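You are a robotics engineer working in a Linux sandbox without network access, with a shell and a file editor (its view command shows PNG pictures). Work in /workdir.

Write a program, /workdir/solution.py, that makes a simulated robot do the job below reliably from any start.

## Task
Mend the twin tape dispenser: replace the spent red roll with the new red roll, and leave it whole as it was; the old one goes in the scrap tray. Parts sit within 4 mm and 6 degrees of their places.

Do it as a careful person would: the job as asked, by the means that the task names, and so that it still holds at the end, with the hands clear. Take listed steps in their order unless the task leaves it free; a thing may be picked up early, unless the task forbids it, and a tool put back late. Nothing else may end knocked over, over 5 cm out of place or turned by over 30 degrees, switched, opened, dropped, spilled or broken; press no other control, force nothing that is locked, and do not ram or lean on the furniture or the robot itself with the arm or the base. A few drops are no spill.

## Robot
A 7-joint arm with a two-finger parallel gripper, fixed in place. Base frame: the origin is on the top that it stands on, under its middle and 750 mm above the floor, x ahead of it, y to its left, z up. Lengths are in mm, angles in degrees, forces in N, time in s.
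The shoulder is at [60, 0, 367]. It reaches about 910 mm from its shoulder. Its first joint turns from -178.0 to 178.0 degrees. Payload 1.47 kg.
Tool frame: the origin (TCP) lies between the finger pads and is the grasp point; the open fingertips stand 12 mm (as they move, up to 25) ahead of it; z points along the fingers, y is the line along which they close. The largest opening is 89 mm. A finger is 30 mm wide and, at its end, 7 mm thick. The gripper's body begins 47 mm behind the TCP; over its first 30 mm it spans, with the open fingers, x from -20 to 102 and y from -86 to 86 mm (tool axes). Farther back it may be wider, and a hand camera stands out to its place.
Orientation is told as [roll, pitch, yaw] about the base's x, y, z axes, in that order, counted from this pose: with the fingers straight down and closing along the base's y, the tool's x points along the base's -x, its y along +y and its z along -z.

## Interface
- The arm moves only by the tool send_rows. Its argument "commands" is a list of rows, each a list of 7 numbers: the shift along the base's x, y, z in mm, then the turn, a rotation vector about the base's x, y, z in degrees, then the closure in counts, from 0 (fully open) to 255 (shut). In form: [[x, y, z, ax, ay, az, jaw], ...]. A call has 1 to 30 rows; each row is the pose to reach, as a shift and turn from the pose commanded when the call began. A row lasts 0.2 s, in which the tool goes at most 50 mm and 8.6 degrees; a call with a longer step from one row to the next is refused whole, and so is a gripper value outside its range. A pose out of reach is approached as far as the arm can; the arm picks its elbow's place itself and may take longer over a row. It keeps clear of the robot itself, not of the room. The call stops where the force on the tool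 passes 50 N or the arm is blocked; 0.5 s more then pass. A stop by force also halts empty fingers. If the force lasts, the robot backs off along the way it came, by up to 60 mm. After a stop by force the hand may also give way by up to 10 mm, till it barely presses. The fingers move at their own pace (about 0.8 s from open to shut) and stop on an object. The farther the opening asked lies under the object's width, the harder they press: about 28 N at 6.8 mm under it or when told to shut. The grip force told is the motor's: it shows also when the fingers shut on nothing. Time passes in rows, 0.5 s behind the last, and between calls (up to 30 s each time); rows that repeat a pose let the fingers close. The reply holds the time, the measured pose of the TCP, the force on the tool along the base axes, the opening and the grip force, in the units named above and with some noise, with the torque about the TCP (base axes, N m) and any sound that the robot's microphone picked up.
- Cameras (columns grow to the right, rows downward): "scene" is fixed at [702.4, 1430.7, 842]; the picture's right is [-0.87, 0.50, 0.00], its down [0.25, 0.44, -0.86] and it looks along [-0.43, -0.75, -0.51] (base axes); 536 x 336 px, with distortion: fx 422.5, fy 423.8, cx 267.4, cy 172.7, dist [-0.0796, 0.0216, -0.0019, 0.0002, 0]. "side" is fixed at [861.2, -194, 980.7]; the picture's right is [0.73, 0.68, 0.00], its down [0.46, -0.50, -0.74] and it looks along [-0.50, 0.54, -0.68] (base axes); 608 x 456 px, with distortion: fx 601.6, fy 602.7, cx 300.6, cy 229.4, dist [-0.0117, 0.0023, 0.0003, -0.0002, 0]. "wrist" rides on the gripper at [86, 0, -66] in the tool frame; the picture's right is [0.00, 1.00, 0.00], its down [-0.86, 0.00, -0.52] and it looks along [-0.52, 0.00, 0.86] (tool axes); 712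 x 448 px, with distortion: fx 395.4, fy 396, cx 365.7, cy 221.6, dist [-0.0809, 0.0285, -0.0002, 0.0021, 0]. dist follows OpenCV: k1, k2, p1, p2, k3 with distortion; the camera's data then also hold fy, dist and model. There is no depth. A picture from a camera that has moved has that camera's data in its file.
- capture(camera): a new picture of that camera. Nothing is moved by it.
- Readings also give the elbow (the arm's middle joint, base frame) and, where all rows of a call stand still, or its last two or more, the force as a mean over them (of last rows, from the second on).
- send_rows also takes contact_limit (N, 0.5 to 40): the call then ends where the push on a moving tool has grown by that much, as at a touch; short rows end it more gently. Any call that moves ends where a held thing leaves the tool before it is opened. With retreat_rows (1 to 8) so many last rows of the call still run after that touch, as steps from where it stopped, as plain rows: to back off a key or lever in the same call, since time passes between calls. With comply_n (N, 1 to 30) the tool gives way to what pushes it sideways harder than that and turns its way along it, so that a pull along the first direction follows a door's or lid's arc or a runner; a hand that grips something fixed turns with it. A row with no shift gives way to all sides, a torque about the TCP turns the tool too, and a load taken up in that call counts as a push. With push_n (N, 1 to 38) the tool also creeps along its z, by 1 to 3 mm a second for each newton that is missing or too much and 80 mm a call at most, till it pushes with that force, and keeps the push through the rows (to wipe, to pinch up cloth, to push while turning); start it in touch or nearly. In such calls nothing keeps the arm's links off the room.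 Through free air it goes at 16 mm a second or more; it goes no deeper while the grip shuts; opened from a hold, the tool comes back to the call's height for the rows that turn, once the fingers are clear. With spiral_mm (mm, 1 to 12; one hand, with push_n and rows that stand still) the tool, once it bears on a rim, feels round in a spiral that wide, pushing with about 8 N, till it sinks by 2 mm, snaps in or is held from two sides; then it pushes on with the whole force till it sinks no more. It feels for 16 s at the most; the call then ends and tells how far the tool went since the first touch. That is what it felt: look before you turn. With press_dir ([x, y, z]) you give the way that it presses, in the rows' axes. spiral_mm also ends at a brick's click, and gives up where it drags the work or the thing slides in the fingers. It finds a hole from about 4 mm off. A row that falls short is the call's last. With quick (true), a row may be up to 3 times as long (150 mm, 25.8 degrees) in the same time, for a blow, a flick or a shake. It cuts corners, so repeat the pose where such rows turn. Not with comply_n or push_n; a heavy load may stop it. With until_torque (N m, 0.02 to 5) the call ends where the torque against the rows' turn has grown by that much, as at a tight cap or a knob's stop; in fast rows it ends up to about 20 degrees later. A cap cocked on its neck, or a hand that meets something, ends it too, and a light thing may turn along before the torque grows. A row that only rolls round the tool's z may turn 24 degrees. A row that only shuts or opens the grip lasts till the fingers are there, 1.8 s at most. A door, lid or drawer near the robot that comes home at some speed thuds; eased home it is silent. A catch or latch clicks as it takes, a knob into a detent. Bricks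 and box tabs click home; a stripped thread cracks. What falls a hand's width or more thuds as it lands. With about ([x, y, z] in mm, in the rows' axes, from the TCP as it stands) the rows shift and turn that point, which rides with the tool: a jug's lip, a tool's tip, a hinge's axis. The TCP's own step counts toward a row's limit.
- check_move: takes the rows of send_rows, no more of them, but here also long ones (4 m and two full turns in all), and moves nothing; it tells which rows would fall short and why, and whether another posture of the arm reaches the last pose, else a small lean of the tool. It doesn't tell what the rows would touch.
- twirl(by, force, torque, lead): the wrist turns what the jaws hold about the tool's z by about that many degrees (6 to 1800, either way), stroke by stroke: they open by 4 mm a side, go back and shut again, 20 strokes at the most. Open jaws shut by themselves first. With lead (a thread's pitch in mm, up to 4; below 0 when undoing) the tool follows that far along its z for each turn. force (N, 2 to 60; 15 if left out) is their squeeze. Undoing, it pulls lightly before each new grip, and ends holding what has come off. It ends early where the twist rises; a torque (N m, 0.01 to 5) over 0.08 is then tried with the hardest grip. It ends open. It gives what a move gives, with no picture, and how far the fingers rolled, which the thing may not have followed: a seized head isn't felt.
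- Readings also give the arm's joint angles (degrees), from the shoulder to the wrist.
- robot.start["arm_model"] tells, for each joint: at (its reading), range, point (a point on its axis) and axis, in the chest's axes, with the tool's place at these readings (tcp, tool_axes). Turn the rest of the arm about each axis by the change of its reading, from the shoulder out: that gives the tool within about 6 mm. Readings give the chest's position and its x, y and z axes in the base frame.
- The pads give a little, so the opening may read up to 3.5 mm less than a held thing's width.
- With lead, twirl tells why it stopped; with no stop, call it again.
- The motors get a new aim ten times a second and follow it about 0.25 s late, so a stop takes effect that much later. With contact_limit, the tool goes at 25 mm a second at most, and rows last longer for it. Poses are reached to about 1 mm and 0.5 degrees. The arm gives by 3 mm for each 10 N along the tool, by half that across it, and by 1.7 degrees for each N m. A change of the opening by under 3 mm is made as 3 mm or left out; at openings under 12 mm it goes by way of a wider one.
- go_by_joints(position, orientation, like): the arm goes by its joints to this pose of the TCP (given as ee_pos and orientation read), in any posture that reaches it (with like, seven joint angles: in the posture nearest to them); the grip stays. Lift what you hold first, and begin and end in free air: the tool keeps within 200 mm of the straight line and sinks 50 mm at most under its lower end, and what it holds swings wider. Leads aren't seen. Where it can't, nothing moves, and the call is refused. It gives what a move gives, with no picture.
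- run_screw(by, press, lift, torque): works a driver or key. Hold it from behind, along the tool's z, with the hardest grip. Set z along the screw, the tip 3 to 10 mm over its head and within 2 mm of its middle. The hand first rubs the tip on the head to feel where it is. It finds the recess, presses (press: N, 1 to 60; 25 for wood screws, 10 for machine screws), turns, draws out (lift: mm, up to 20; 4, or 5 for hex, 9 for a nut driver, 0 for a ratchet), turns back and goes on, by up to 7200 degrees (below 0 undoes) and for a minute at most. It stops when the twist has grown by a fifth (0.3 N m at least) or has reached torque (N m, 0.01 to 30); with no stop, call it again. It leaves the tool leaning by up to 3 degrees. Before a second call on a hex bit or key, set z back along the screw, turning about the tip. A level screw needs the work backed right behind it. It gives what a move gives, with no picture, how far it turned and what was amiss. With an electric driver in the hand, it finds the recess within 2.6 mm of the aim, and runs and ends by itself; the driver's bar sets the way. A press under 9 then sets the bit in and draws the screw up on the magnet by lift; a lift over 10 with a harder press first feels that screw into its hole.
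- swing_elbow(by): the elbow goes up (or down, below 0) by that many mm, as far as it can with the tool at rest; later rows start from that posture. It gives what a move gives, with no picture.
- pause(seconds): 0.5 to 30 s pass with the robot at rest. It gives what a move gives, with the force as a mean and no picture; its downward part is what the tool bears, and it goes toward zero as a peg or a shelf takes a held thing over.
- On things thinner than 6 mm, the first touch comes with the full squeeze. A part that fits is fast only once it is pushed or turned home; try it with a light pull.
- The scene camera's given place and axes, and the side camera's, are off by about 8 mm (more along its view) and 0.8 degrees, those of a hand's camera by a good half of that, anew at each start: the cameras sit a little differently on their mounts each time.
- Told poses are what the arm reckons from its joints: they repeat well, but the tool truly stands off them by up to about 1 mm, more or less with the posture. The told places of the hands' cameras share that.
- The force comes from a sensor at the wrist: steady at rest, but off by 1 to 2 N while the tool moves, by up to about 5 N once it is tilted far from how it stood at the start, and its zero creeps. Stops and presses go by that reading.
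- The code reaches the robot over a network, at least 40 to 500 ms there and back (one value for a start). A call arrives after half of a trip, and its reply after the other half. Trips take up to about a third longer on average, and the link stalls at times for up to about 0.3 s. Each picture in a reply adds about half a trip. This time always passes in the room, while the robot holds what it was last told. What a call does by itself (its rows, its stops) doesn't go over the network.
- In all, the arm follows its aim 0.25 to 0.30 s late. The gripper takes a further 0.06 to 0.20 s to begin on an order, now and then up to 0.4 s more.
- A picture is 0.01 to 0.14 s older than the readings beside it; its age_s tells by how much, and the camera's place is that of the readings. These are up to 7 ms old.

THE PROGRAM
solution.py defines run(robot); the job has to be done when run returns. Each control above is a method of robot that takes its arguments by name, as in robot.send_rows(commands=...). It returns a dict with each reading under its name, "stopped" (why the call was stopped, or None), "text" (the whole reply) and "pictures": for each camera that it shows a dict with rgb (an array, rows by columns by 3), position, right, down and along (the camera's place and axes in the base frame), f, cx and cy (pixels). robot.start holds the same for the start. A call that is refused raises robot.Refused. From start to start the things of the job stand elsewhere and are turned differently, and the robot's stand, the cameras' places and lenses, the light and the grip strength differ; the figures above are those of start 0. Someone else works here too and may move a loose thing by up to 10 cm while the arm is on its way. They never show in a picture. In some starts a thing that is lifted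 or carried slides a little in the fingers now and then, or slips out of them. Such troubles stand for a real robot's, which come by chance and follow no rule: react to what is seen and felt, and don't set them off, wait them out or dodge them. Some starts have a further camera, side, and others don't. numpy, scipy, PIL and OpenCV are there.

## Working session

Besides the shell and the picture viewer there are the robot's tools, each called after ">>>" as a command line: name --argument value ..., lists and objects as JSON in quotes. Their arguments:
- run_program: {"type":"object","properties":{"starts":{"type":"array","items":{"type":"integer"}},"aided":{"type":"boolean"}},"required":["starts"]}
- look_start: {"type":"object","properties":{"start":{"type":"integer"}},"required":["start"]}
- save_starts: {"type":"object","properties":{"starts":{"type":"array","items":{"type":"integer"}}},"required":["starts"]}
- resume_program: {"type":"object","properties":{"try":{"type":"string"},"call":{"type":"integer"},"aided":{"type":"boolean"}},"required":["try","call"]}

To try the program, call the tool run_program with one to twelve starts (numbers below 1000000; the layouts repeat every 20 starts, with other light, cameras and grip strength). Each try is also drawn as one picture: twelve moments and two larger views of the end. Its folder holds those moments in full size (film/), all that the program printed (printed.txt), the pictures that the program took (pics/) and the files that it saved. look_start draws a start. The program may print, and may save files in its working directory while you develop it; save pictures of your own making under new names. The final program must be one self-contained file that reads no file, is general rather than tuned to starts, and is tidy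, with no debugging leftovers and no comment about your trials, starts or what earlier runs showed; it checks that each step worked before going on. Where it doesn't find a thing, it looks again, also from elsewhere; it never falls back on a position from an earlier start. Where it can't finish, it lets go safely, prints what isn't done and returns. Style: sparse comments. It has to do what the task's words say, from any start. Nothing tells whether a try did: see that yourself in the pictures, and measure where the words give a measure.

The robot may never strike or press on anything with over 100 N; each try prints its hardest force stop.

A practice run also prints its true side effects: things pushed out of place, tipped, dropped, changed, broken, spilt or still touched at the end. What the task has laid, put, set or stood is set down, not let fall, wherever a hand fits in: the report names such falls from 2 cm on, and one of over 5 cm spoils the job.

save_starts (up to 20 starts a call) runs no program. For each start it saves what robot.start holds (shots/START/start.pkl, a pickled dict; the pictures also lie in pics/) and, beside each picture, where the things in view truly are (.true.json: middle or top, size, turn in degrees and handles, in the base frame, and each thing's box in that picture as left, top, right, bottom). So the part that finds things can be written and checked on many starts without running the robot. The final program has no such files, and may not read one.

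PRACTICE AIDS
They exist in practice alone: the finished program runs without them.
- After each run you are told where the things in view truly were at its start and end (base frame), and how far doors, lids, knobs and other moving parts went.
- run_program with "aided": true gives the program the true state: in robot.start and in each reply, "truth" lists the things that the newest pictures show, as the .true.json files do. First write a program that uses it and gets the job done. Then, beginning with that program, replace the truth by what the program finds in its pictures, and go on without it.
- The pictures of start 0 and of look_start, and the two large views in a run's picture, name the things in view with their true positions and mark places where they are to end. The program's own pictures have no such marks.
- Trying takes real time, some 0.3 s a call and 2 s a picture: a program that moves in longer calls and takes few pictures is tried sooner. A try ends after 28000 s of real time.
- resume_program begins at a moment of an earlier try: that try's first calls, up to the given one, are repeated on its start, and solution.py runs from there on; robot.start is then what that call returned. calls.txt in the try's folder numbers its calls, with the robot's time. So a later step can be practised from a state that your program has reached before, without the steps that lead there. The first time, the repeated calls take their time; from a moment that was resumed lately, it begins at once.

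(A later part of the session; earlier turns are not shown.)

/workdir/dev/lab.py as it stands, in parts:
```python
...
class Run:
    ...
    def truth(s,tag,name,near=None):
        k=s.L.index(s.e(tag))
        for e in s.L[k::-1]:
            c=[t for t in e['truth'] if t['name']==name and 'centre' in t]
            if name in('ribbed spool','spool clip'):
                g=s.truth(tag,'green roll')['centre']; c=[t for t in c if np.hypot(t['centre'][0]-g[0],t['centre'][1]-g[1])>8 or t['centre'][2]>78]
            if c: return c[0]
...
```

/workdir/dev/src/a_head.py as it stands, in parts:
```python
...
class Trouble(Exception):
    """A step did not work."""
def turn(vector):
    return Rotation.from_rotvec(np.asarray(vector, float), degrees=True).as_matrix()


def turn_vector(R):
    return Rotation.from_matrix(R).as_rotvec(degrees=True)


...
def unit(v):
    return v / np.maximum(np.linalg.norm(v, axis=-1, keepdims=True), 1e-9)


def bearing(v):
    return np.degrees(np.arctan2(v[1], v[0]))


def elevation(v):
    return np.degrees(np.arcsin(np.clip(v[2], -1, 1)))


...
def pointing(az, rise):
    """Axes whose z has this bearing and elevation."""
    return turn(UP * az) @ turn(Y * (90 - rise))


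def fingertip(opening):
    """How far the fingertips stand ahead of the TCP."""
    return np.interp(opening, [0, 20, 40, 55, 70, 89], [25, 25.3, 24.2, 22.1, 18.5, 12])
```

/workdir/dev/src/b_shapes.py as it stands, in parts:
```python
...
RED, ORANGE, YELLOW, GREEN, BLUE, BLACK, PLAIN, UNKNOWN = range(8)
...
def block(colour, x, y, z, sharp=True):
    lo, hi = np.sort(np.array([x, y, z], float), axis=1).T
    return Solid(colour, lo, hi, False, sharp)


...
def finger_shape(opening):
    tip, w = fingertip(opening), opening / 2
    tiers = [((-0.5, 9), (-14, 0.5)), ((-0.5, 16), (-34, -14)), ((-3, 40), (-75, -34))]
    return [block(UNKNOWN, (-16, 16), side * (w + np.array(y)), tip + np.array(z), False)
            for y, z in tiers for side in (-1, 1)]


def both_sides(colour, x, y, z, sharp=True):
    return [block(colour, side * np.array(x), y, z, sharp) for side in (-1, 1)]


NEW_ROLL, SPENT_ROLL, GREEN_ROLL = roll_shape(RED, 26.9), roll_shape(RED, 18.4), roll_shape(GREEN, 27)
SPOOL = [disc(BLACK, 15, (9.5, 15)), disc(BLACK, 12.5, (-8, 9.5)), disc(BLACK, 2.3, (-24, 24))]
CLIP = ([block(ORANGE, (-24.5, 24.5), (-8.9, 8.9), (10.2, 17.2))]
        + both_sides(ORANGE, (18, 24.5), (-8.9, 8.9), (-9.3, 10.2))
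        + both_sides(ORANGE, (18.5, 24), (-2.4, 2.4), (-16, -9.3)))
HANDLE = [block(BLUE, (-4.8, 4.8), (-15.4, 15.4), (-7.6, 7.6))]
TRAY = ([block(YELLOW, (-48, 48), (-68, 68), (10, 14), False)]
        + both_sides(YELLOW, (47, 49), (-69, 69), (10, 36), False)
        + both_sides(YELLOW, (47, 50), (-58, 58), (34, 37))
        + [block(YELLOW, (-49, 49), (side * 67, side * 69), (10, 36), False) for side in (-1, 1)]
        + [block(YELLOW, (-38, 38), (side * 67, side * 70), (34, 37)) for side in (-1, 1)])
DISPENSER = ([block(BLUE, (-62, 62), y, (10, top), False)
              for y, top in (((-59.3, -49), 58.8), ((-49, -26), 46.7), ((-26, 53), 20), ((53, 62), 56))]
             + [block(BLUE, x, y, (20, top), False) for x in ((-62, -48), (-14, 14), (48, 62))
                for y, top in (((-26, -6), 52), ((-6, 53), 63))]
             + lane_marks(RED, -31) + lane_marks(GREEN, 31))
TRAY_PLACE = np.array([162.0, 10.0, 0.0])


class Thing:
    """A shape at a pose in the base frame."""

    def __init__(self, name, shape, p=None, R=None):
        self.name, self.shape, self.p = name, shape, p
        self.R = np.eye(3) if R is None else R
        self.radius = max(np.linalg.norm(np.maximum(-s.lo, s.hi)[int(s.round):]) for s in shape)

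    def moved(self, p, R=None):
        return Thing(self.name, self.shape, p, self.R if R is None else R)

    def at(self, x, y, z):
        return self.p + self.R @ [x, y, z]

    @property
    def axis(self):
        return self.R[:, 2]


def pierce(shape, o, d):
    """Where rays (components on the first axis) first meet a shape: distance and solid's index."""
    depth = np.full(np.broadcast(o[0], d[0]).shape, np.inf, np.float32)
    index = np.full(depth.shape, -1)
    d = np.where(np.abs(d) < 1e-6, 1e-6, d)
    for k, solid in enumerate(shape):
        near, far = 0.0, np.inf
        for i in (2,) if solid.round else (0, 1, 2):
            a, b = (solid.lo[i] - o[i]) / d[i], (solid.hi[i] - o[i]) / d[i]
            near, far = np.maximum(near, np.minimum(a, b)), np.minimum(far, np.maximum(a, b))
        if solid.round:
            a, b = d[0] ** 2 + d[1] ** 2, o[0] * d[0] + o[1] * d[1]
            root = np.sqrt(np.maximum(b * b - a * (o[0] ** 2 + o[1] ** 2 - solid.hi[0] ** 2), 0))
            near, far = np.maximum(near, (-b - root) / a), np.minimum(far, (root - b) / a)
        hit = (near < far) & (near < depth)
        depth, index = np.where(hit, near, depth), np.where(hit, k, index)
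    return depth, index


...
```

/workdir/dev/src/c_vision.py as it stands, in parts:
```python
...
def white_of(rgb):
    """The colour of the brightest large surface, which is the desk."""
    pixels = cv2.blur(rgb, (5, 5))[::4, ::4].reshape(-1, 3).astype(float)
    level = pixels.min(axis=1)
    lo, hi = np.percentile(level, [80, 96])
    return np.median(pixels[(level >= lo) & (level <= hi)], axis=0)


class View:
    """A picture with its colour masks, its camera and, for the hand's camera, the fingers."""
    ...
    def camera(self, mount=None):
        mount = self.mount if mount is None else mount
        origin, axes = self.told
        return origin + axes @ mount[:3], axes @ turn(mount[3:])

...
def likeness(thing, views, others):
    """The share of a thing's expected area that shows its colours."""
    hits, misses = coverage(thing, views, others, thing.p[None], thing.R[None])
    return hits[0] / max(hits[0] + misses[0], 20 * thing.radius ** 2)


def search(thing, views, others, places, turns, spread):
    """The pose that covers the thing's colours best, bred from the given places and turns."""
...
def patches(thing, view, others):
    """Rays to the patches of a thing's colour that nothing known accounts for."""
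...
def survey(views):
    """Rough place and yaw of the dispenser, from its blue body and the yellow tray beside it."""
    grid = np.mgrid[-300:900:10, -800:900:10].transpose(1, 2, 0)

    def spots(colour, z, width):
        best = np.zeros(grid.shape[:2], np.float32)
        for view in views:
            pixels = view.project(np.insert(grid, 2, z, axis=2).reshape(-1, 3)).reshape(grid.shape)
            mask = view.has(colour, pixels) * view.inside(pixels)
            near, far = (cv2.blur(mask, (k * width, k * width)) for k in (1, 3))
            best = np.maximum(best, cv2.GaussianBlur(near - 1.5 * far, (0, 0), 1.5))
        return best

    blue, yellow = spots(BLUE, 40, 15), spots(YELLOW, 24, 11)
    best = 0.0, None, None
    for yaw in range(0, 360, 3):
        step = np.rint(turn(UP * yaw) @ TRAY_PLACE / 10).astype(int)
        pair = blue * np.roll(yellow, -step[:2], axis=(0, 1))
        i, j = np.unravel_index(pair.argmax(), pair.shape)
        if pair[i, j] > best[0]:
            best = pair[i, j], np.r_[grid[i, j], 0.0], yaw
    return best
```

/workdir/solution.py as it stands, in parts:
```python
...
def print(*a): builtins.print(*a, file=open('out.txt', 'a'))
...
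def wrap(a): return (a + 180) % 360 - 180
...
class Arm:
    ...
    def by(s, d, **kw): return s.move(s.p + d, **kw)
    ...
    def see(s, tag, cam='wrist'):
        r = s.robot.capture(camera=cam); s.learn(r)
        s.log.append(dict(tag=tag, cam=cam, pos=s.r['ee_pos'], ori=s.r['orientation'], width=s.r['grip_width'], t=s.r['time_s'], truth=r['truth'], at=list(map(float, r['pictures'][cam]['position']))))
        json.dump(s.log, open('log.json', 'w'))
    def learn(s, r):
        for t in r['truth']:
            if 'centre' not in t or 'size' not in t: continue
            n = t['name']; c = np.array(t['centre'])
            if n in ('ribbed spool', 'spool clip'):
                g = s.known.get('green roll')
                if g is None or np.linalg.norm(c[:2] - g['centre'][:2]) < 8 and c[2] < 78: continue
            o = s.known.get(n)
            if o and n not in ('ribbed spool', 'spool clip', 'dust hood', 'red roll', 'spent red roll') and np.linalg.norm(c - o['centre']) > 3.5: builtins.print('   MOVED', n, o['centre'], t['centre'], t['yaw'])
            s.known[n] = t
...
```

```bash
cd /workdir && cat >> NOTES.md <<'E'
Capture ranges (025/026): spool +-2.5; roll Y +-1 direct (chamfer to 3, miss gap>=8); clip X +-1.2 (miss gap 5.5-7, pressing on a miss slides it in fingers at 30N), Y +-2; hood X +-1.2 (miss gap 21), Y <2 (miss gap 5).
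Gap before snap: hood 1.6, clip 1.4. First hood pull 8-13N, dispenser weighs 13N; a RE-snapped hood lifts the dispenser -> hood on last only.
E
cd dev && python3 - <<'E'
s=open('src/b_shapes.py').read()
s=s.replace("HANDLE = [block(BLUE, (-4.8, 4.8), (-15.4, 15.4), (-7.6, 7.6))]","HOOD = [block(BLUE, (-4.8, 4.8), (-15.4, 15.4), (-7.6, 7.6)),\n        block(PLAIN, (-66, 66), (-35, 35), (-62.3, -7.6), False)]")
a=s.index("class Thing"); b=s.index("def pierce")
s=s[:a]+'''def cloud(shape, pitch=6):
    """Points all over a shape's surface."""
    parts = []
    for solid in shape:
        ticks = [np.linspace(a, b, 2 + int((b - a) / pitch)) for a, b in zip(solid.lo, solid.hi)]
        q = np.stack(np.meshgrid(*ticks), axis=-1).reshape(-1, 3)
        q = q[((q == solid.lo) | (q == solid.hi)).any(axis=1)]
        if solid.round:
            q[:, :2] *= solid.hi[0] / np.maximum(np.hypot(q[:, :1], q[:, 1:2]), solid.hi[0])
        parts.append(q)
    return np.vstack(parts)


def hand_cloud(opening):
    body = [block(UNKNOWN, (20, 104), (-46, 46), (-90, -47)), block(UNKNOWN, (-48, 48), (-55, 55), (-250, -77))]
    return np.vstack([cloud(finger_shape(opening)), cloud(body, 14)])


class Thing:
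    """A shape at a pose."""

    def __init__(self, name, shape, p=None, R=None):
        self.name, self.shape, self.p = name, shape, p
        self.R = np.eye(3) if R is None else R

    def moved(self, p, R=None):
        return Thing(self.name, self.shape, p, self.R if R is None else R)

    def at(self, x, y, z):
        return self.p + self.R @ [x, y, z]

    @property
    def axis(self):
        return self.R[:, 2]

    @property
    def radius(self):
        return max(np.linalg.norm(np.maximum(-s.lo, s.hi)[int(s.round):]) for s in self.shape if s.sharp)

    @property
    def bottom(self):
        return self.p[2] + (cloud(self.shape) @ self.R[2]).min()

    def gap(self, points):
        """The least distance of some points from the thing; below 0 inside it."""
        q = (points - self.p) @ self.R
        least = np.inf
        for solid in self.shape:
            out = np.maximum(solid.lo - q, q - solid.hi)
            if solid.round:
                out = np.c_[np.hypot(q[:, 0], q[:, 1]) - solid.hi[0], out[:, 2]]
            least = min(least, (np.linalg.norm(np.maximum(out, 0), axis=1) + np.minimum(out.max(axis=1), 0)).min())
        return least


'''+s[b:]
s=s.replace("TRAY_PLACE = np.array([162.0, 10.0, 0.0])\n","""DISPENSER_SHUT = DISPENSER[:2] + DISPENSER[-6:] + both_sides(ORANGE, (6.5, 55.5), (11, 29), (84, 91))
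GROUND = [block(PLAIN, (-900, 900), (-900, 900), (-90, 0)), block(PLAIN, (-180, 220), (-75, 115), (0, 10))]
LEAFLET_ROOM = [block(PLAIN, (20, 600), (0, 150), (0, 300))]
ROBOT_STAND = [block(PLAIN, (-130, 135), (-175, 210), (0, 87)), block(PLAIN, (-130, 130), (-70, 70), (0, 420))]

# Places in the bench frame.
TRAY_PLACE = np.array([162.0, 10.0, 0.0])
AXLE_SEAT, CLIP_SEAT, HANDLE_SEAT = (-31, 20, 54), (-31, 20, 74), (0, 21, 104.3)
OVER_WELL = (-35, 23, 73.5)
HOOD_SPOTS, CLIP_SPOTS = [(275, 62), (275, 30)], [(300, -60), (335, -60)]
TRAY_FLOOR = 14
LEVELS = np.array([0, 10, TRAY_FLOOR, 64])
""")
open('src/b_shapes.py','w').write(s)
E
cat > src/d_arm.py <<'E'
# ---------------------------------------------------------------- arm

class Kinematics:
    """The arm's model, used to choose postures that keep the elbow up and the joints off their ends."""

    def __init__(self, start):
        model = start["arm_model"]
        chest, origin = np.array(start["chest axes"]).T, np.array(start["chest position"])
        self.zero, self.range = np.array(model["at"]), np.array(model["range"])
        self.points = np.array(model["point"]) @ chest.T + origin
        self.axes = unit(np.array(model["axis"]) @ chest.T)
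        self.tcp, self.tool = chest @ model["tcp"] + origin, chest @ np.array(model["tool_axes"]).T

    def forward(self, q):
        """The hand's place and axes, and the Jacobian."""
        R, t, axes, points = np.eye(3), np.zeros(3), [], []
        for axis, point, T in zip(self.axes, self.points, turn(self.axes * (q - self.zero)[:, None])):
            axes.append(R @ axis)
            points.append(R @ point + t)
            R, t = R @ T, t + R @ (point - T @ point)
        p, axes = R @ self.tcp + t, np.array(axes)
        return p, R @ self.tool, np.vstack([np.radians(np.cross(axes, p - np.array(points)).T), 4 * axes.T])

    def inverse(self, p, R, q):
        """Joint angles near q that reach a pose with the third joint kept, or None."""
        q, free = np.array(q, float), [0, 1, 3, 4, 5, 6]
        for _ in range(80):
            p1, R1, J = self.forward(q)
            error = np.r_[p - p1, 4 * turn_vector(R @ R1.T)]
            if np.linalg.norm(error) < 0.05:
                return q
            J = J[:, free]
            step = J.T @ np.linalg.solve(J @ J.T + 0.01 * np.eye(6), error)
            q[free] += step * min(1, 8 / np.abs(step).max())
        return None

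    def posture(self, p, R):
        heading = bearing(p - R[:, 2] * 247 - self.points[0])
        spin, middle = wrap(heading - bearing(R[:, 1]) - 90), self.range.mean(axis=1)
        best_cost, best = np.inf, None
        for third in (0, 10, -10, 20, -20, 30, -30, 45, -45):
            for wrist in (50, -30):
                if best_cost <= abs(third):
                    return best
                q = self.inverse(p, R, [heading, 20, third, 110, 0, wrist, spin])
                if q is None:
                    continue
                q = wrap(q - middle) + middle
                room = np.minimum(q - self.range[:, 0], self.range[:, 1] - q)
                cost = abs(third) + 4 * max(0, 20 - room[6]) + 2 * max(0, abs(q[4]) - 95)
                if room.min() > 1 and cost < best_cost:
                    best_cost, best = cost, q
        return best

    def legs(self, q0, q1, depth=0):
        """Postures on the way to q1, close enough together for the hand to go nearly straight."""
        path = np.array([self.forward(q)[0] for q in np.linspace(q0, q1, 11)])
        off = path - np.linspace(path[0], path[-1], 11)
        straight = min(path[0, 2], path[-1, 2]) - path[:, 2].min() < 10 and off[:, 2].min() > -25
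        if depth > 2 or straight and np.linalg.norm(off, axis=1).max() < 50 and np.abs(q1 - q0).max() < 140:
            return [q1]
        halfway = (q0 + q1) / 2
        q = self.inverse((path[0] + path[-1]) / 2, self.forward(halfway)[1], halfway)
        if q is None or (q < self.range[:, 0]).any() or (q > self.range[:, 1]).any():
            q = halfway
        return self.legs(q0, q, depth + 1) + self.legs(q, q1, depth + 1)


class Arm:
    """Moves and feels. p and R are the pose commanded; pos and rot are the pose read."""

    def __init__(self, robot):
        self.robot, self.kinematics = robot, Kinematics(robot.start)
        self.jaw, self.holding, self.heard = 0, None, ""
        self.read(robot.start)
        self.p, self.R = self.pos, self.rot

    def read(self, reply):
        self.pos, self.force = np.array(reply["ee_pos"], float), np.array(reply["ft_force"], float)
        self.rot = Rotation.from_euler("xyz", reply["orientation"], degrees=True).as_matrix() @ FINGERS_DOWN
        self.width, self.joints = reply["grip_width"], np.array(reply["joint angles"], float)
        self.heard += "".join(line for line in reply["text"].splitlines() if line.startswith("heard"))
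        if self.holding and self.width < self.holding - 5:
            self.holding = None
            self.halt("the part slipped out of the fingers")
        return reply

    def halt(self, why):
        self.p, self.R = self.pos, self.rot
        raise Trouble(why)

    def row(self, p, R):
        return [*map(float, p - self.p), *map(float, turn_vector(R @ self.R.T)), self.jaw]

    def move(self, p, R=None, step=40, limit=None):
        """Go straight to a pose. With a limit, stop at a touch of that force and tell if one came."""
        R = self.R if R is None else R
        start, R0, rotation = self.p, self.R, turn_vector(R @ self.R.T)
        count = int(max(np.linalg.norm(p - start) / step, np.linalg.norm(rotation) / 7.5)) + 1
        poses = [(start + (p - start) * k, turn(rotation * k) @ R0) for k in np.linspace(0, 1, count + 1)[1:]]
        guard = {"contact_limit": limit} if limit else {}
        for i in range(0, count, 30):
            part = poses[i:i + 30]
            reply = self.read(self.robot.send_rows(commands=[self.row(*pose) for pose in part], **guard))
            if limit and "changed by as much" in (reply["stopped"] or ""):
                way = unit(p - start)
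                self.p = self.p + way * ((self.pos - self.p) @ way)
                return True
            if reply["stopped"] or "out of reach" in reply["text"]:
                self.halt(reply["stopped"] or "a pose is out of reach")
            self.p, self.R = part[-1]
        return False

    def shift(self, by, **how):
        return self.move(self.p + by, **how)

    def feel(self, p, step=2):
        """Creep to a place; true if something was touched on the way."""
        return self.shift(p - self.pos, step=step, limit=3.5)

    def reaches(self, p, R):
        text = self.robot.check_move(commands=[self.row(self.p, R), self.row(p, R)])["text"]
        return "every row is in reach" in text or "another posture of the arm reaches" in text

    def swing(self, q, p, R):
        orientation = Rotation.from_matrix(R @ FINGERS_DOWN).as_euler("xyz", degrees=True)
        reply = self.read(self.robot.go_by_joints(position=p.tolist(), orientation=orientation.tolist(), like=q.tolist()))
        if reply["stopped"]:
            self.halt(reply["stopped"])
        self.p, self.R = p, R

    def open(self, width):
        self.holding = None
        self.jaw = int(np.clip(round(255 * (1 - width / FULL_OPENING)), 0, 255))
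        self.read(self.robot.send_rows(commands=[self.row(self.p, self.R)]))

    def shut_on(self, width):
        self.open(0)
        if abs(self.width - width) < 2.5:
            self.holding = self.width
        return bool(self.holding)

    def press(self, until, depth):
        """Push down in small steps, giving way sideways, till a sound is heard or depth is used up."""
        start = self.pos[2]
        for _ in range(18):
            if until in self.heard or self.force[2] > 40 or start - self.pos[2] > depth:
                break
            try:
                self.shift(np.r_[np.clip(self.force[:2] * 0.12, -0.8, 0.8), -1.6], step=0.41)
            except Trouble:
                if until not in self.heard:
                    raise
        if until not in self.heard:
            self.read(self.robot.pause(seconds=2))
        self.move(np.r_[self.p[:2], max(self.p[2], self.pos[2])])
        return until in self.heard

    def pull_free(self):
        """Pull the held part out of its catch; true if it came."""
        home, idle = self.p, self.force[2]
        for steps, step in ((6, 1.7), (1, 14)):
            for _ in range(steps):
                self.shift(UP * step)
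                if "pop" in self.heard:
                    return True
            if self.force[2] > idle - 4:
                return True
            self.move(home, step=2)
        return False


E
cat > src/e_bench.py <<'E'
# ---------------------------------------------------------------- finding, taking and putting

Grip = namedtuple("Grip", "cost p R opening width then")

AXES = np.array([pointing(az, rise) for rise in range(-90, 91, 22) for az in
                 np.linspace(0, 360, 1 + int(16 * np.cos(np.radians(rise))), endpoint=False)])
SPINS = turn(np.outer(np.arange(0, 180, 15), UP))
FACES = (SPINS[:6, None] @ Rotation.create_group("O").as_matrix()).reshape(-1, 3, 3)
MOUNT_VIEWS = [((0, -96, 160), 90, 0), ((0, -70, 145), 60, 25), ((0, -40, 155), 0, 0),
               ((0, -10, 160), -90, -20), ((0, 0, 160), -90, 0)]
OVERVIEWS = [((-90, 20, 290), -90), ((-40, 50, 280), 0), ((130, 10, 290), -90),
             ((290, 0, 290), -90), ((60, -10, 260), 60), ((-60, 130, 280), -30)]


class Bench:
    """What is known of the things on the bench, and the skills to find and move them."""

    def __init__(self, robot):
        self.robot, self.arm = robot, Arm(robot)
        self.white, self.mount = None, np.zeros(6)
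        self.dispenser, self.tray = Thing("dispenser", DISPENSER), Thing("tray", TRAY)
        self.hood, self.clip = Thing("hood", HOOD), Thing("clip", CLIP)
        self.spent, self.new = Thing("spent roll", SPENT_ROLL + SPOOL), Thing("new roll", NEW_ROLL)
        self.spool = Thing("spool", SPOOL)
        green_roll, green_clip = Thing("green roll", GREEN_ROLL), Thing("green clip", CLIP)
        self.seats = {self.hood: (HANDLE_SEAT, np.eye(3)), self.clip: (CLIP_SEAT, np.eye(3)),
                      self.spent: (AXLE_SEAT, pointing(180, 0)), green_roll: ((31, 20, 54), pointing(180, 0)),
                      green_clip: ((31, 20, 74), np.eye(3))}
        self.things = [self.dispenser, self.tray, self.new, self.spool, *self.seats]
        self.room = [Thing("stand", ROBOT_STAND, np.zeros(3))]
        self.frame = None
        self.held = self.in_hand = self.source = None
        self.failed_grips = []

    def aim(self, az, lean=0.0):
        return self.dispenser.R @ aim(az, lean)

    def others(self, *things):
        if self.held:
            self.held.p, self.held.R = self.arm.pos + self.arm.rot @ self.in_hand.p, self.arm.rot @ self.in_hand.R
        return [t for t in self.things if t.p is not None and t not in things]

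    def look(self):
        picture = self.robot.capture(camera="wrist")["pictures"]["wrist"]
        if self.white is None and self.frame:
            self.white = white_of(picture["rgb"])
        fingers = Thing("fingers", finger_shape(self.arm.width), self.arm.pos, self.arm.rot)
        return View(picture, self.white, self.mount, fingers)

    def clearance(self, points, p, R, but=None):
        points = p + points @ R.T
        return min(t.gap(points) for t in self.others(self.held, but) + self.room)

    def travel(self, p, R):
        """Go to a pose, over everything that is in the way."""
        arm, kinematics = self.arm, self.arm.kinematics
        points = hand_cloud(arm.width)
        if self.held:
            points = np.vstack([points, self.in_hand.p + cloud(self.held.shape) @ self.in_hand.R.T])
        for level in min(arm.p[2], p[2]) + np.arange(0, 300, 20):
            start, end = (np.r_[q[:2], max(q[2], level)] for q in (arm.p, p))
            if min(self.clearance(points, start, arm.R), self.clearance(points, end, R)) < 12:
                continue
            q0, q1 = kinematics.inverse(start, arm.R, arm.joints), kinematics.posture(end, R)
            if q0 is None or q1 is None:
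                continue
            legs = [q0] + kinematics.legs(q0, q1)
            way = [q for a, b in zip(legs, legs[1:]) for q in np.linspace(a, b, 9)[1:]]
            if all(self.clearance(points, *kinematics.forward(q)[:2]) >= 12 for q in way):
                break
        else:
            raise Trouble("there is no free way for the hand")
        if start[2] > arm.p[2]:
            arm.move(start, step=25)
        for q in legs[1:-1]:
            arm.swing(q, *kinematics.forward(q)[:2])
        arm.swing(q1, end, R)
        if end[2] > p[2] and arm.move(p, step=5, limit=5):
            raise Trouble("the hand met something on its way down")

    def view_from(self, place, az, lean=0):
        self.travel(self.dispenser.at(*place), self.aim(az, lean))
        return self.look()

    def set_dispenser(self, p, R):
        self.dispenser.p, self.dispenser.R = np.r_[p[:2], 0], turn(UP * bearing(R[:, 0]))
        for thing, (place, axes) in self.seats.items():
            thing.p, thing.R = self.dispenser.at(*place), self.dispenser.R @ axes

    def guess_dispenser(self):
        """Find the dispenser roughly with the fixed cameras, or else by a sweep of the hand's."""
        views = [View(self.robot.capture(camera=name)["pictures"][name]) for name in self.robot.start["pictures"]]
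        for heading in (60, 20, -20, -60, 100, None):
            merit, p, yaw = survey(views)
            if merit > 0.08:
                self.set_dispenser(p, turn(UP * yaw))
                self.frame = self.dispenser.moved(self.dispenser.p)
                return
            if heading is not None:
                self.travel(turn(UP * heading) @ [430, 0, 420], aim(heading + 60))
                views.append(self.look())
        raise Trouble("the dispenser is not to be seen")

    def find_dispenser(self):
        shape = DISPENSER_SHUT if self.hood in self.seats else DISPENSER
        offsets = np.insert(np.mgrid[-96:97:16, -96:97:16].reshape(2, -1).T, 2, 0, axis=1)
        for place in ((20, -10, 300), (-50, 40, 330), (70, -60, 330)):
            views, others = [self.view_from(place, -90)], [self.held] if self.held else []
            guess = search(Thing("", shape), views, others, self.dispenser.p + offsets,
                           turn(np.outer(range(-24, 25, 8), UP)) @ self.dispenser.R, [8, 8, 0, 0, 0, 5])
            found, share = fit(self.dispenser.moved(guess.p, guess.R), views, others, [10, 10, 0.1, 0.1, 0.1, 8], 16)
            if share > 0.6:
                return self.set_dispenser(found.p, found.R)
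        raise Trouble("the dispenser's marks are not to be seen")

    def calibrate(self):
        """Measure how the camera sits on the hand, from the dispenser's marks seen from all round."""
        views = [self.view_from(*pose) for pose in MOUNT_VIEWS]
        found, share = fit(self.dispenser, views, [], [6, 6, 0.3, 0.1, 0.1, 2], 30, calibrate=True)
        if share < 0.7:
            self.mount[:] = 0
            raise Trouble("the views of the dispenser disagree")
        self.set_dispenser(found.p, found.R)
        self.frame = self.dispenser.moved(self.dispenser.p)
        self.room[1:] = [Thing("ground", GROUND, self.frame.p, self.frame.R),
                         Thing("leaflet", LEAFLET_ROOM, self.frame.at(0, 140, 0), self.frame.R @ turn(X * -24))]

    def check_dispenser(self, view):
        """Follow the dispenser's small slides; false if it is not where it was."""
        found, share = fit(self.dispenser, [view], self.others(self.dispenser, self.hood), [1.5, 1.5, 0.05, 0.02, 0.02, 1], 10)
        if share > 0.5:
            self.set_dispenser(found.p, found.R)
        return share > 0.5

    def measure_dispenser(self):
        if not self.check_dispenser(self.view_from((0, 0, 170), -90)):
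            self.find_dispenser()
            if not self.check_dispenser(self.view_from((0, 0, 170), -90)):
                raise Trouble("the dispenser does not stay put")

    def measure_tray(self):
        guess = self.tray if self.tray.p is not None else self.tray.moved(self.dispenser.at(*TRAY_PLACE), self.dispenser.R)
        offsets = np.insert(np.mgrid[-96:97:24, -96:97:24].reshape(2, -1).T, 2, 0, axis=1)
        for height, az in ((210, -90), (300, -60)):
            self.travel(guess.at(0, 10, height), self.aim(az))
            views, others = [self.look()], self.others(self.tray)
            rough = search(guess, views, others, guess.p + offsets, SPINS[:1] @ guess.R, [10, 10, 0, 0, 0, 10])
            for start in (guess, rough):
                found, share = fit(start, views, others, [5, 5, 0.1, 0.1, 0.1, 5], 16)
                if share > 0.45 and likeness(found, views, others) > 0.85:
                    self.tray.p, self.tray.R = found.p, found.R
                    return
        raise Trouble("the tray is not to be seen")

    def spot(self, thing, views):
        """Look for a thing in some views, first where it was; true if it was found."""
        others = self.others(thing)
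        turns = SPINS if thing is self.hood else FACES if thing is self.clip else AXES

        def guesses():
            if thing.p is not None:
                yield thing
                yield search(thing, views, others, thing.p[None], np.tile(thing.R, (10, 1, 1)), [6, 6, 3, 14, 14, 14])
            for view in views:
                origin = view.camera()[0]
                for ray in patches(thing, view, others):
                    places = origin + np.outer((np.arange(10, 115, 13) - origin[2]) / ray[2], ray)
                    if (np.abs((places[2] - self.frame.at(50, 60, 0)) @ self.frame.R) < [400, 200, 99]).all():
                        found = search(thing, views, others, places, turns, [4, 4, 5, 10, 10, 10])
                        yield found
                        if thing.shape[-1] is SPOOL[-1]:
                            yield found.moved(found.p, found.R @ turn(X * 180))

        best_merit, best = 0.55, None
        for count, guess in enumerate(guesses()):
            found, share = fit(guess, views, others, [4, 4, 3, 6, 6, 6], 10)
            merit = share * likeness(found, views, others)
            if merit > best_merit and -6 < found.bottom < 95:
                best_merit, best = merit, found
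            if best_merit > (0.75, 0.68, 1)[min(count, 2)]:
                break
        if best is None:
            return False
        if thing is self.hood and best.R[:, 0] @ thing.R[:, 0] < 0:
            best.R = best.R @ turn(UP * 180)
        level = LEVELS[np.abs(LEVELS - best.bottom).argmin()]
        if abs(level - best.bottom) < 2.5:
            best = fit(best.moved(best.p + UP * (level - best.bottom)), views, others, [2, 2, 0.05, 1, 1, 2])[0]
        thing.p, thing.R = best.p, best.R
        return True

    def views_of(self, p, az):
        """Two pictures of a place from above, taken side by side."""
        points, outward = hand_cloud(self.arm.width), bearing(p - self.arm.kinematics.points[0])
        for heading, back in ((bearing(self.dispenser.R[:, 0]) + az, 15), (outward, 30), (outward, 90), (outward, 140)):
            R = aim(heading)
            places = [np.r_[p[:2], max(p[2] + 115, 150)] + R @ [back, side, 0] for side in (-35, 35)]
            if all(self.clearance(points, q, R) > 15 and self.arm.kinematics.posture(q, R) is not None for q in places):
                return [self.travel(q, R) or self.look() for q in places]
        raise Trouble("there is no room to look")

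    def find(self, thing, az=0):
        """Measure a loose thing from close by, after a search of the bench if it is not there."""
        overviews = iter(OVERVIEWS)
        for _ in range(5):
            was = thing.p
            if was is not None and self.spot(thing, self.views_of(was, az)):
                if np.linalg.norm((thing.p - was)[:2]) < 45:
                    return
                continue
            if not any(self.spot(thing, [self.view_from(*pose)]) for pose in overviews):
                break
            az = -90 - az
        raise Trouble(f"the {thing.name} is not to be seen")

    def choose(self, thing, grips):
        """The cheapest grip that has room, is in reach and has not failed."""
        rated, clouds = [], {}
        for grip in grips:
            if grip.opening not in clouds:
                clouds[grip.opening] = hand_cloud(grip.opening)
            points = clouds[grip.opening]
            tips = points[:, 2] > -5
            body = self.clearance(points[~tips], grip.p, grip.R, thing)
            room = min(body - 4, self.clearance(points[tips], grip.p, grip.R, thing))
            repeats = sum(np.linalg.norm(turn_vector(grip.R @ R.T)) < 25 for R in self.failed_grips)
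            rated.append((grip.cost + 20 * max(0, 1.5 - room) + max(0, 25 - body) + 40 * repeats, room, grip))
        for _, room, grip in sorted(rated, key=lambda r: r[0])[:25]:
            if room > -3 and self.arm.kinematics.posture(grip.p, grip.R) is not None:
                if self.arm.reaches(grip.p - UP * 5, grip.R):
                    return grip
        raise Trouble(f"there is no room to take the {thing.name}")

    def take(self, thing, grips):
        """Grasp a thing at its known pose by the best of grips(thing), after a last look from close by."""
        arm = self.arm
        grip = self.choose(thing, grips(thing))
        self.failed_grips.append(grip.R)
        back = UP * 18 - grip.R[:, 2] * 20
        arm.open(grip.opening)
        self.travel(grip.p + back, grip.R)
        view, was = self.look(), thing.p
        if thing in self.seats:
            if not self.check_dispenser(view):
                raise Trouble("the dispenser has moved")
        else:
            others = self.others(thing)
            found, share = fit(thing, [view], others, [3, 3, 0.3, 1.5, 1.5, 3], 14)
            if share * likeness(found, [view], others) < 0.4 or np.linalg.norm(found.p - was) > 5:
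                self.failed_grips.pop()
                raise Trouble(f"the {thing.name} has moved")
            thing.p, thing.R = found.p, found.R
        p = grip.p + thing.p - was
        arm.shift(thing.p - was - (back - UP * back[2]) * 0.3)
        if arm.feel(p, step=3):
            if np.linalg.norm(arm.pos - p) > 3.5:
                raise Trouble(f"the fingers met something before the {thing.name}")
            arm.shift(UP * 0.7)
        arm.heard, pos, rot = "", arm.pos, arm.rot
        if not arm.shut_on(grip.width):
            arm.open(grip.opening)
            raise Trouble(f"the fingers missed the {thing.name}")
        offset = (thing.p - pos) @ rot
        offset[1] = ((was - grip.p) @ grip.R)[1]
        self.held, self.in_hand = thing, thing.moved(offset, rot.T @ thing.R)
        self.source = thing.p, grip.R
        self.failed_grips.clear()
        return grip

    def check_hold(self, view, play=(3, 0.1, 5, 0.5, 2, 0.5)):
        """Measure how far the held thing has slid in the fingers."""
        others, rot = self.others(self.held), self.arm.rot
        best_merit = 0.1
        for sag in (0, 6, 12):
            found, share = fit(self.held.moved(self.held.p - UP * sag), [view], others, play, 20, rot)
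            merit = share * likeness(found, [view], others) * (1 - sag / 100)
            if merit > best_merit:
                best_merit, self.in_hand = merit, found.moved((found.p - self.arm.pos) @ rot, rot.T @ found.R)
            if best_merit > 0.7:
                break

    def hand_for(self, centre, R):
        return centre - R @ self.in_hand.p

    def rest_at(self, place, R):
        """Where the held thing's middle is when it rests on a place, with the hand's axes at R."""
        return place - UP * self.in_hand.moved(np.zeros(3), R @ self.in_hand.R).bottom

    def release(self, spare=10):
        arm = self.arm
        self.others()
        self.held = None
        arm.open(arm.width + spare)
        arm.shift(UP * 12 - arm.R[:, 2] * 28, step=12)

    def lower_onto(self, place, R, play=(3, 0.1, 5, 0.5, 2, 0.5)):
        """Set the held thing on a place, still holding it; false if something else is there."""
        self.travel(self.hand_for(self.rest_at(place, R), R) + UP * 35, R)
        self.check_hold(self.look(), play)
        p = self.hand_for(self.rest_at(place, R), R)
        self.arm.move(np.r_[p[:2], self.arm.p[2]])
        return self.arm.feel(p - UP * 12) and self.arm.pos[2] - p[2] < 8

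    def insert(self, centre, slack, pattern):
        """Lower the held thing into its seat, feeling round for it where it stops too high."""
        arm, R = self.arm, self.arm.R
        p, pattern = self.hand_for(centre, R), iter(pattern)
        offset = np.zeros(3)
        for _ in range(14):
            arm.shift(np.r_[(p + offset - arm.pos)[:2], 0])
            idle, arm.heard = arm.force, ""
            arm.feel(p + offset - UP * 3)
            if arm.pos[2] - p[2] < slack:
                return
            push = (arm.force - idle) * [1, 1, 0]
            arm.shift(UP * 5)
            if np.linalg.norm(push) > 1.5:
                offset = offset + unit(push) * 1.1
            elif (step := next(pattern, None)) is not None:
                offset = self.dispenser.R @ [*step, 0]
            else:
                break
        raise Trouble(f"the {self.held.name} does not go in")

    def press_on(self, top, az, opening):
        """Press a part home with the fingertips, at a point on its top."""
        arm, p = self.arm, top + UP * fingertip(opening)
        arm.open(opening)
        self.travel(p + UP * 22, self.aim(az))
        arm.heard = ""
        snapped = arm.feel(p - UP * 10) and arm.press("snap", 9)
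        arm.shift(UP * 30)
        return snapped or "snap" in arm.heard

    def recover(self):
        """Put back whatever is held and bring the hand clear."""
        arm = self.arm
        if self.held and not arm.holding:
            self.others()
            self.held.p, self.held = np.r_[self.held.p[:2], 25], None
            arm.read(self.robot.pause(seconds=2))
        if self.held:
            p, R = self.source
            arm.shift(UP * 30, step=8)
            self.travel(self.hand_for(p, R) + UP * 35, R)
            arm.feel(self.hand_for(p, R) - UP * 25)
            self.release()
        elif arm.p[2] < 150:
            arm.shift(UP * 20 - arm.R[:, 2] * 20, step=12)


E
cat > src/f_job.py <<'E'
# ---------------------------------------------------------------- the job

def fixed_grip(thing, place, R, opening, width, cost=0):
    return Grip(cost, thing.at(*place), thing.R @ R, opening, width, None)


def grips_across(thing, centre, width, opening, depth, rises, leans, skew=8):
    """Grips over a round thing's diameter, after which its axis can be tipped to one of the rises.

    A rise is the axis's angle from the camera's side up. Each grip's `then` holds the rise that it
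    serves and the lean of the hand that gives it, which lies within leans.
    """
    axis = thing.axis
    for az in bearing(axis) + np.arange(0, 360, 15):
        flat = aim(az)
        askew = abs(np.degrees(np.arcsin(axis @ flat[:, 1])))
        rise = np.degrees(np.arctan2(axis[2], axis @ flat[:, 0]))
        for wanted in rises if askew < skew else ():
            change = wrap(wanted - rise)
            for lean in {0, 15, -15, 30, -38, 57, -round(change)}:
                if -38 <= lean <= 57 and leans[0] <= lean + change <= leans[1]:
                    R = aim(az, lean)
                    aside = np.clip(0.7 * (lean if abs(lean) > abs(lean + change) else lean + change), -10, 10)
                    p = centre - R[:, 2] * (fingertip(width) - depth) + R[:, 0] * aside
                    cost = 1.5 * askew + 0.3 * abs(lean) + 0.5 * abs(lean + change)
                    yield Grip(cost, p, R, opening, width, (wanted, lean + change))


def preferring(grips, heading, weight=0.1):
    return [g._replace(cost=g.cost + weight * abs(wrap(bearing(g.R[:, 1]) + 90 - heading))) for g in grips]


def cross_pattern(*steps):
    return [(side * x, side * y) for x, y in steps for side in (1, -1)]


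SLIDES_DOWN = (0.05, 0.05, 6, 0.1, 0.1, 0.1)
CLIP_GRIP = (19.6, 0, 30.4)
HALF_TURN = turn(UP * 180)


class Job(Bench):
    @property
    def yaw(self):
        return bearing(self.dispenser.R[:, 0])

    def survey_bench(self):
        self.arm.open(FULL_OPENING)
        if self.arm.p[2] < 320:
            self.arm.move(np.r_[self.arm.p[:2], 320])
        self.guess_dispenser()
        self.find_dispenser()
        self.calibrate()
        self.measure_tray()
        self.find(self.new)

    def unseat(self, thing, grips):
        """Take a part off the dispenser, or from where it fell."""
        if thing not in self.seats:
            self.find(thing)
            return self.take(thing, grips)
        self.measure_dispenser()
        grip = self.take(thing, grips)
        if not self.arm.pull_free():
            self.release()
            raise Trouble(f"the {thing.name} does not come off")
        del self.seats[thing]
        return grip

    @staticmethod
    def hood_grips(hood):
        if hood.axis[2] < 0.8:
            raise Trouble("the hood lies on its side")
        return [fixed_grip(hood, (0, 0, 18.2), aim(-90), 30, 10)]

    def clip_grips(self, clip):
        """Grips by the bar's sides, from which the clip can be both seated and stood on its end."""
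        return [fixed_grip(clip.moved(clip.p, clip.R @ flip), CLIP_GRIP, aim(0, -30), 34, 18, cost)
                for flip, cost in ((np.eye(3), 0), (HALF_TURN, 10))]

    def park(self, spots, R, play):
        for x, y in spots:
            if self.lower_onto(self.frame.at(x, y, 0), R, play):
                return self.release(16)
        raise Trouble(f"there is no free place for the {self.held.name}")

    def park_hood(self):
        self.unseat(self.hood, self.hood_grips)
        self.arm.shift(UP * 60, step=12)
        self.park(HOOD_SPOTS, self.aim(0), SLIDES_DOWN)

    def park_clip(self):
        if self.clip not in self.seats:
            self.find(self.clip)
            return self.stand_clip()
        self.unseat(self.clip, self.clip_grips)
        self.arm.shift(UP * 30, step=12)
        self.park(CLIP_SPOTS, self.aim(0, 60), (4, 0.1, 4, 0.1, 1, 0.1))

    def stand_clip(self):
        """Bring a clip that has fallen to stand on its end in its place."""
        def grips(clip):
            for flip in (np.eye(3), HALF_TURN):
                end = clip.moved(clip.p, clip.R @ flip)
                if end.R[2, 0] > 0.85:
                    yield fixed_grip(end, CLIP_GRIP, aim(0, -30), 34, 18)._replace(then=(0, 60))
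                elif abs(end.R[2, 0]) < 0.5:
                    R = aim(bearing(end.R[:, 0]), elevation(end.R[:, 0]) - 30)
                    if abs(end.R[2, 1]) > 0.8:
                        centre, width, az = end.at(20, 0, 0.6), 33, 90 * np.sign(R[:, 1] @ -end.axis)
                    else:
                        centre, width, az = end.at(19, 0, 6 * np.sign(end.R[2, 2])), 18, 90 - 90 * np.sign(end.R[2, 2])
                    p = centre - R[:, 2] * (fingertip(width) - 3) - R[:, 0] * 7
                    yield Grip(0 if az != -90 else 50, p, R, width + 14, width, (az, 60))

        grip = self.take(self.clip, grips)
        self.arm.shift(UP * 30, step=12)
        self.park(CLIP_SPOTS, self.aim(*grip.then), (4, 0.1, 4, 0.1, 1, 0.1))

    def stands_in_tray(self, roll):
        """Whether a roll stands on its rim in the tray's front half, with the flange to the front."""
        x, y, _ = (roll.p - self.tray.p) @ self.tray.R
        return abs(x) < 14 and -36 < y < -8 and roll.axis @ self.tray.R[:, 1] < -0.9 and abs(roll.axis[2]) < 0.14

    def stand_in_tray(self, roll):
        width = 2 * roll.shape[0].hi[0]

        def grips(roll):
            if roll in self.seats:
                return [Grip(0, roll.p + UP * (fingertip(width) - 4), self.aim(0), 45, width, (180, 0))]
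            return preferring(grips_across(roll, roll.p, width, width + 10, 5.5, (0, 180), (-35, 35)), self.yaw + 55)

        rise, lean = self.take(roll, grips).then
        self.seats.pop(roll, None)
        self.arm.shift(UP * 25, step=8)
        if not self.lower_onto(self.tray.at(0, -23, TRAY_FLOOR), self.tray.R @ aim(90 if rise else -90, lean)):
            raise Trouble("there is something in the way in the tray")
        self.release()

    def bring_to_stand(self, roll, az):
        for _ in range(3):
            if roll in self.seats:
                self.measure_dispenser()
            else:
                self.find(roll, az)
                if self.stands_in_tray(roll):
                    return
            self.stand_in_tray(roll)
        raise Trouble(f"the {roll.name} does not stay on its rim")

    def free_spool(self):
        """Hold the spent roll flange up and push its axle against the tray's floor."""
        arm, roll = self.arm, self.spent
        if roll.shape is SPENT_ROLL:
            return

        def grips(roll):
            R = aim(bearing(roll.axis), -38)
            return [Grip(0, roll.p - R[:, 2] * (fingertip(37) - 4.5) + R[:, 0] * 5.5, R, 48, 36.8, None)]

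        self.bring_to_stand(roll, -90)
        self.take(roll, grips)
        arm.shift(UP * 30, step=12)
        if not self.lower_onto(self.tray.at(0, 38, TRAY_FLOOR), self.tray.R @ aim(65, 52)):
            self.others()
            if roll.p[2] > TRAY_FLOOR + 20:
                raise Trouble("there is something in the way in the tray")
        self.others()
        if roll.p[2] > TRAY_FLOOR + 20:
            arm.heard = ""
            arm.press("pop", 4)
            arm.feel(arm.pos - UP * 16, step=1.5)
            self.others()
        if roll.p[2] > TRAY_FLOOR + 15:
            raise Trouble("the spent roll does not come off the spool")
        self.release(8)
        roll.shape, roll.p, roll.R = SPENT_ROLL, np.r_[roll.p[:2], TRAY_FLOOR + 9.5], np.eye(3)
        self.spool.p, self.spool.R = roll.p + UP * 14.5, np.eye(3)

    def flat_grips(self, roll):
        width = 2 * roll.shape[0].hi[0]
        return preferring(grips_across(roll, roll.p, width, width + 18, 5.5, (90, -90), (-15, 55), 24), self.yaw)

    def lies_over_well(self):
        x, y, z = (self.new.p - self.dispenser.at(*OVER_WELL)) @ self.dispenser.R
        return abs(x - 1) < 4.5 and abs(y) < 7 and abs(z) < 3 and abs(self.new.axis[2]) > 0.99

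    def lay_new_roll(self):
        """Lay the new roll across the empty well, so that the axle can pass through it."""
        for _ in range(4):
            self.find(self.new)
            if self.lies_over_well():
                return
            _, lean = self.take(self.new, self.flat_grips).then
            self.arm.shift(UP * 20, step=12)
            if not self.lower_onto(self.dispenser.at(*OVER_WELL) - UP * 9.5, self.aim(0, lean)):
                raise Trouble("there is something in the way on the dispenser")
            self.release(12)
            self.new.p, self.new.R = self.dispenser.at(*OVER_WELL), np.eye(3)
        raise Trouble("the new roll does not lie flat over the well")

    def fit_spool(self):
        """Drop the spool into the new roll and press it home."""
        arm, roll, spool = self.arm, self.new, self.spool
        if roll.shape is not NEW_ROLL:
            return

        def grips(spool):
            return preferring(grips_across(spool, spool.at(0, 0, 12.2), 30, 42, 2, (90,), (-10, 55), 6), self.yaw)

        if np.linalg.norm(spool.p - roll.p) > 12:
            self.lay_new_roll()
            self.find(spool)
            _, lean = self.take(spool, grips).then
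            arm.shift(self.held.axis * 12 * (self.held.axis[2] > 0.7) + UP * 12, step=6)
            R = self.aim(0, lean)
            self.travel(self.hand_for(roll.p + UP * 55, R), R)
            view = self.look()
            self.check_hold(view, SLIDES_DOWN if abs(lean) < 10 else (3, 0.1, 3, 0.1, 1, 0.1))
            found, share = fit(roll, [view], self.others(roll), [2, 2, 0.1, 0.3, 0.3, 0.3], 12)
            if share < 0.5:
                raise Trouble("the new roll has moved")
            roll.p = found.p
            self.insert(roll.p, 11, cross_pattern((2.5, 0), (0, 2.5)))
            self.release(12)
            spool.p, spool.R = roll.p + UP * 3, np.eye(3)
        self.find(roll)
        if not self.press_on(roll.p + UP * 18, 0, 9):
            self.find(spool)
            raise Trouble("the spool does not click into the new roll")
        roll.shape, roll.R, spool.p = NEW_ROLL + SPOOL, np.eye(3), None

    def seat_roll(self):
        """Stand the new roll on its rim, take it by its faces and lower its axle into the slots."""
        roll = self.new

        def grips(roll):
            return [Grip(0, roll.p + UP * 42.3, aim(bearing(roll.axis) + 90), 33, 18.8, None)]

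        self.bring_to_stand(roll, 0)
        self.take(roll, grips)
        self.arm.shift(UP * 30, step=12)
        self.hover_over(AXLE_SEAT, self.aim(-90), 50, (0.7, 0.1, 6, 0.3, 0.1, 0.3))
        self.insert(self.dispenser.at(*AXLE_SEAT), 4, cross_pattern((0, 1.5), (0, 3), (2, 0), (0, 4.5)))
        self.release()
        roll.p, roll.R = self.dispenser.at(*AXLE_SEAT), pointing(self.yaw + 180, 0)
        self.measure_dispenser()
        if not self.spot(roll, [self.look()]) or np.linalg.norm(roll.p - self.dispenser.at(*AXLE_SEAT)) > 4:
            raise Trouble("the new roll does not sit in its slots")
        self.seats[roll] = AXLE_SEAT, pointing(180, 0)

    def hover_over(self, seat, R, height, play):
        """Bring the held thing over its seat, and measure both it and the dispenser there."""
        for _ in range(2):
            self.travel(self.hand_for(self.dispenser.at(*seat), R) + UP * height, R)
            view = self.look()
            self.check_hold(view, play)
            if self.check_dispenser(view):
                return
            self.find_dispenser()
        raise Trouble("the dispenser does not stay put")

    def click_in(self, seat, slack, pattern, top, az):
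        """Insert the held part and press it till it snaps, if need be with the fingertips after."""
        thing = self.held
        self.insert(self.dispenser.at(*seat), slack, pattern)
        snapped = self.arm.press("snap", slack + 1.5)
        self.release(16)
        if not snapped and not self.press_on(self.dispenser.at(*seat) + UP * top, az, 0):
            raise Trouble(f"the {thing.name} does not click in")
        self.seats[thing] = seat, np.eye(3)

    def refit_clip(self):
        clip = self.clip
        self.find(clip, -60)
        if abs(clip.R[2, 0]) < 0.85 and clip.axis[2] < 0.85:
            self.stand_clip()
            self.find(clip, -60)
        self.take(clip, self.clip_grips)
        self.arm.shift(UP * 30, step=12)
        self.hover_over(CLIP_SEAT, self.aim(0, -30), 48, (2, 0.1, 2, 0.1, 0.5, 0.1))
        self.click_in(CLIP_SEAT, 4, cross_pattern((1.5, 0), (3, 0), (0, 2), (4.5, 0)), 17, -90)

    def scrap_spent_roll(self):
        """See that the spent roll lies in the tray, and put it there if it does not."""
        roll = self.spent
        self.measure_tray()
        for _ in range(3):
            self.find(roll)
            x, y, _ = (roll.p - self.tray.p) @ self.tray.R
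            if abs(x) < 40 and abs(y) < 60 and roll.bottom < TRAY_FLOOR + 4:
                return
            _, lean = self.take(roll, self.flat_grips).then
            self.arm.shift(UP * 20, step=12)
            if not self.lower_onto(self.tray.at(0, 35, TRAY_FLOOR), self.tray.R @ aim(90, lean)):
                raise Trouble("there is something in the way in the tray")
            self.release()
        raise Trouble("the spent roll does not stay in the tray")

    def refit_hood(self):
        self.measure_dispenser()
        self.find(self.hood)
        self.take(self.hood, self.hood_grips)
        self.hover_over(HANDLE_SEAT, self.aim(-90), 66, SLIDES_DOWN)
        pattern = cross_pattern((0, 1.4), (1.4, 0), (0, 2.8), (1.4, 1.4), (1.4, -1.4), (2.8, 0))
        self.click_in(HANDLE_SEAT, 3.4, pattern, 8, -90)

    def step_back(self):
        self.travel(self.dispenser.at(0, 0, 260), self.aim(-90))


def attempt(job, step):
    """Do a step, recovering and trying anew after trouble; gives the last trouble, or None."""
    problem = None
    for _ in range(6):
        try:
            if problem:
                job.recover()
            step()
            return None
        except (Trouble, job.robot.Refused) as trouble:
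            print(f"{step.__name__}: {trouble}")
            problem = trouble
    return problem


def run(robot):
    job = Job(robot)
    steps = [("find the things", job.survey_bench),
             ("take off the hood", job.park_hood),
             ("take off the clip", job.park_clip),
             ("take the spent roll off its spool", job.free_spool),
             ("click the new roll onto the spool", job.fit_spool),
             ("seat the new roll", job.seat_roll),
             ("put the clip back", job.refit_clip),
             ("leave the spent roll in the tray", job.scrap_spent_roll),
             ("put the hood back", job.refit_hood),
             ("bring the hand clear", job.step_back)]
    for done, (_, step) in enumerate(steps):
        problem = attempt(job, step)
        if problem:
            attempt(job, job.recover)
            print(f"Stopped, since {problem}. Not done: {'; '.join(name for name, _ in steps[done:])}.")
            return
    print("The new red roll is in, clip and hood are back on, and the spent roll is in the tray.")
E
cat > debug.py <<'E'


# ==== dev wrapper
import pickle as _pk, time as _time, zlib as _zl, traceback as _tb
_OUT = open('out.txt', 'w') if not globals().get('REPLAY') else None
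def log(*a):
    if _OUT: print(*a, file=_OUT, flush=True)
    elif globals().get('VERBOSE'): print(*a)
np.set_printoptions(precision=1, suppress=True, linewidth=200)
class _Rec:
    def __init__(s, robot):
        s.r = robot; s.start = robot.start; s.Refused = robot.Refused; s.n = 0; s.t = 0; s.truth = {}
        s.f = open('rec.pkl', 'wb') if _OUT else None; s.keep('start', {}, robot.start)
    def keep(s, name, kw, r):
        if s.f:
            d = dict(r); d['pictures'] = {c: {**{k: v for k, v in p.items() if k != 'rgb'}, 'crc': _zl.crc32(np.ascontiguousarray(p['rgb']).tobytes())} for c, p in (r.get('pictures') or {}).items()} if name in ('start', 'capture') else {}
            _pk.dump((name, kw, d), s.f); s.f.flush()
        s.t = r.get('time_s', s.t)
        if name in ('start', 'capture'):
            T = {}
            for t in r.get('truth') or []:
                if 'centre' in t: T.setdefault(t['name'], []).append(t)
            s.truth = T
        ex = [l[:130] for l in r['text'].split('\n') if l.startswith(('heard', 'out of', 'stopped')) and 'changed by as much' not in l]
        if ex: log('      ', s.n, s.t, ex, r.get('ft_force'))
    def __getattr__(s, name):
        def call(**kw):
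            s.n += 1
            try: r = getattr(s.r, name)(**kw)
            except s.Refused as e:
                if s.f: _pk.dump((name, kw, str(e)), s.f)
                raise
            s.keep(name, kw, r); return r
        return call
_NAMES = {'dispenser': ('twin tape dispenser', 37), 'hood': ('dust hood', -27.3), 'clip': ('spool clip', 0), 'spent roll': ('spent red roll', 0), 'new roll': ('red roll', 0), 'spool': ('ribbed spool', 0), 'tray': ('scrap tray', 24)}
def _err(job, t):
    if t is None or t.p is None: return ''
    n, dz = _NAMES[t.name]; c = t.at(0, 0, dz); T = job.robot.truth.get(n)
    s = '%s at %s rise %.0f' % (t.name, (t.p - job.dispenser.p) @ job.dispenser.R, elevation(t.axis))
    if T:
        k = min(T, key=lambda k: np.linalg.norm(c - k['centre'])); s += ' err %s tilt %s' % ((c - k['centre']) @ job.dispenser.R, k['tilt'])
    return s
def _wrap(cls, name, after):
    f = getattr(cls, name)
    def g(s, *a, **k):
        r = f(s, *a, **k); m = after(s, r, *a)
        if m: log('  ', s.robot.n, s.robot.t, name, m)
        return r
    g.__name__ = name; setattr(cls, name, g)
_wrap(Bench, 'spot', lambda s, r, t, v: '%s %s %s' % (r, _err(s, t), _Q[-4:]))
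_wrap(Bench, 'check_dispenser', lambda s, r, v: '%s %s %s' % (r, _err(s, s.dispenser)[-35:], _Q[-1:]))
_wrap(Bench, 'calibrate', lambda s, r: '%s %s %s' % (s.mount, _err(s, s.dispenser), _Q[-1:]))
_wrap(Bench, 'measure_tray', lambda s, r: '%s %s' % (_err(s, s.tray), _Q[-1:]))
_wrap(Bench, 'check_hold', lambda s, r, *a: (s.others(), '%s %s %s' % (s.in_hand.p, _err(s, s.held), _Q[-3:]))[1])
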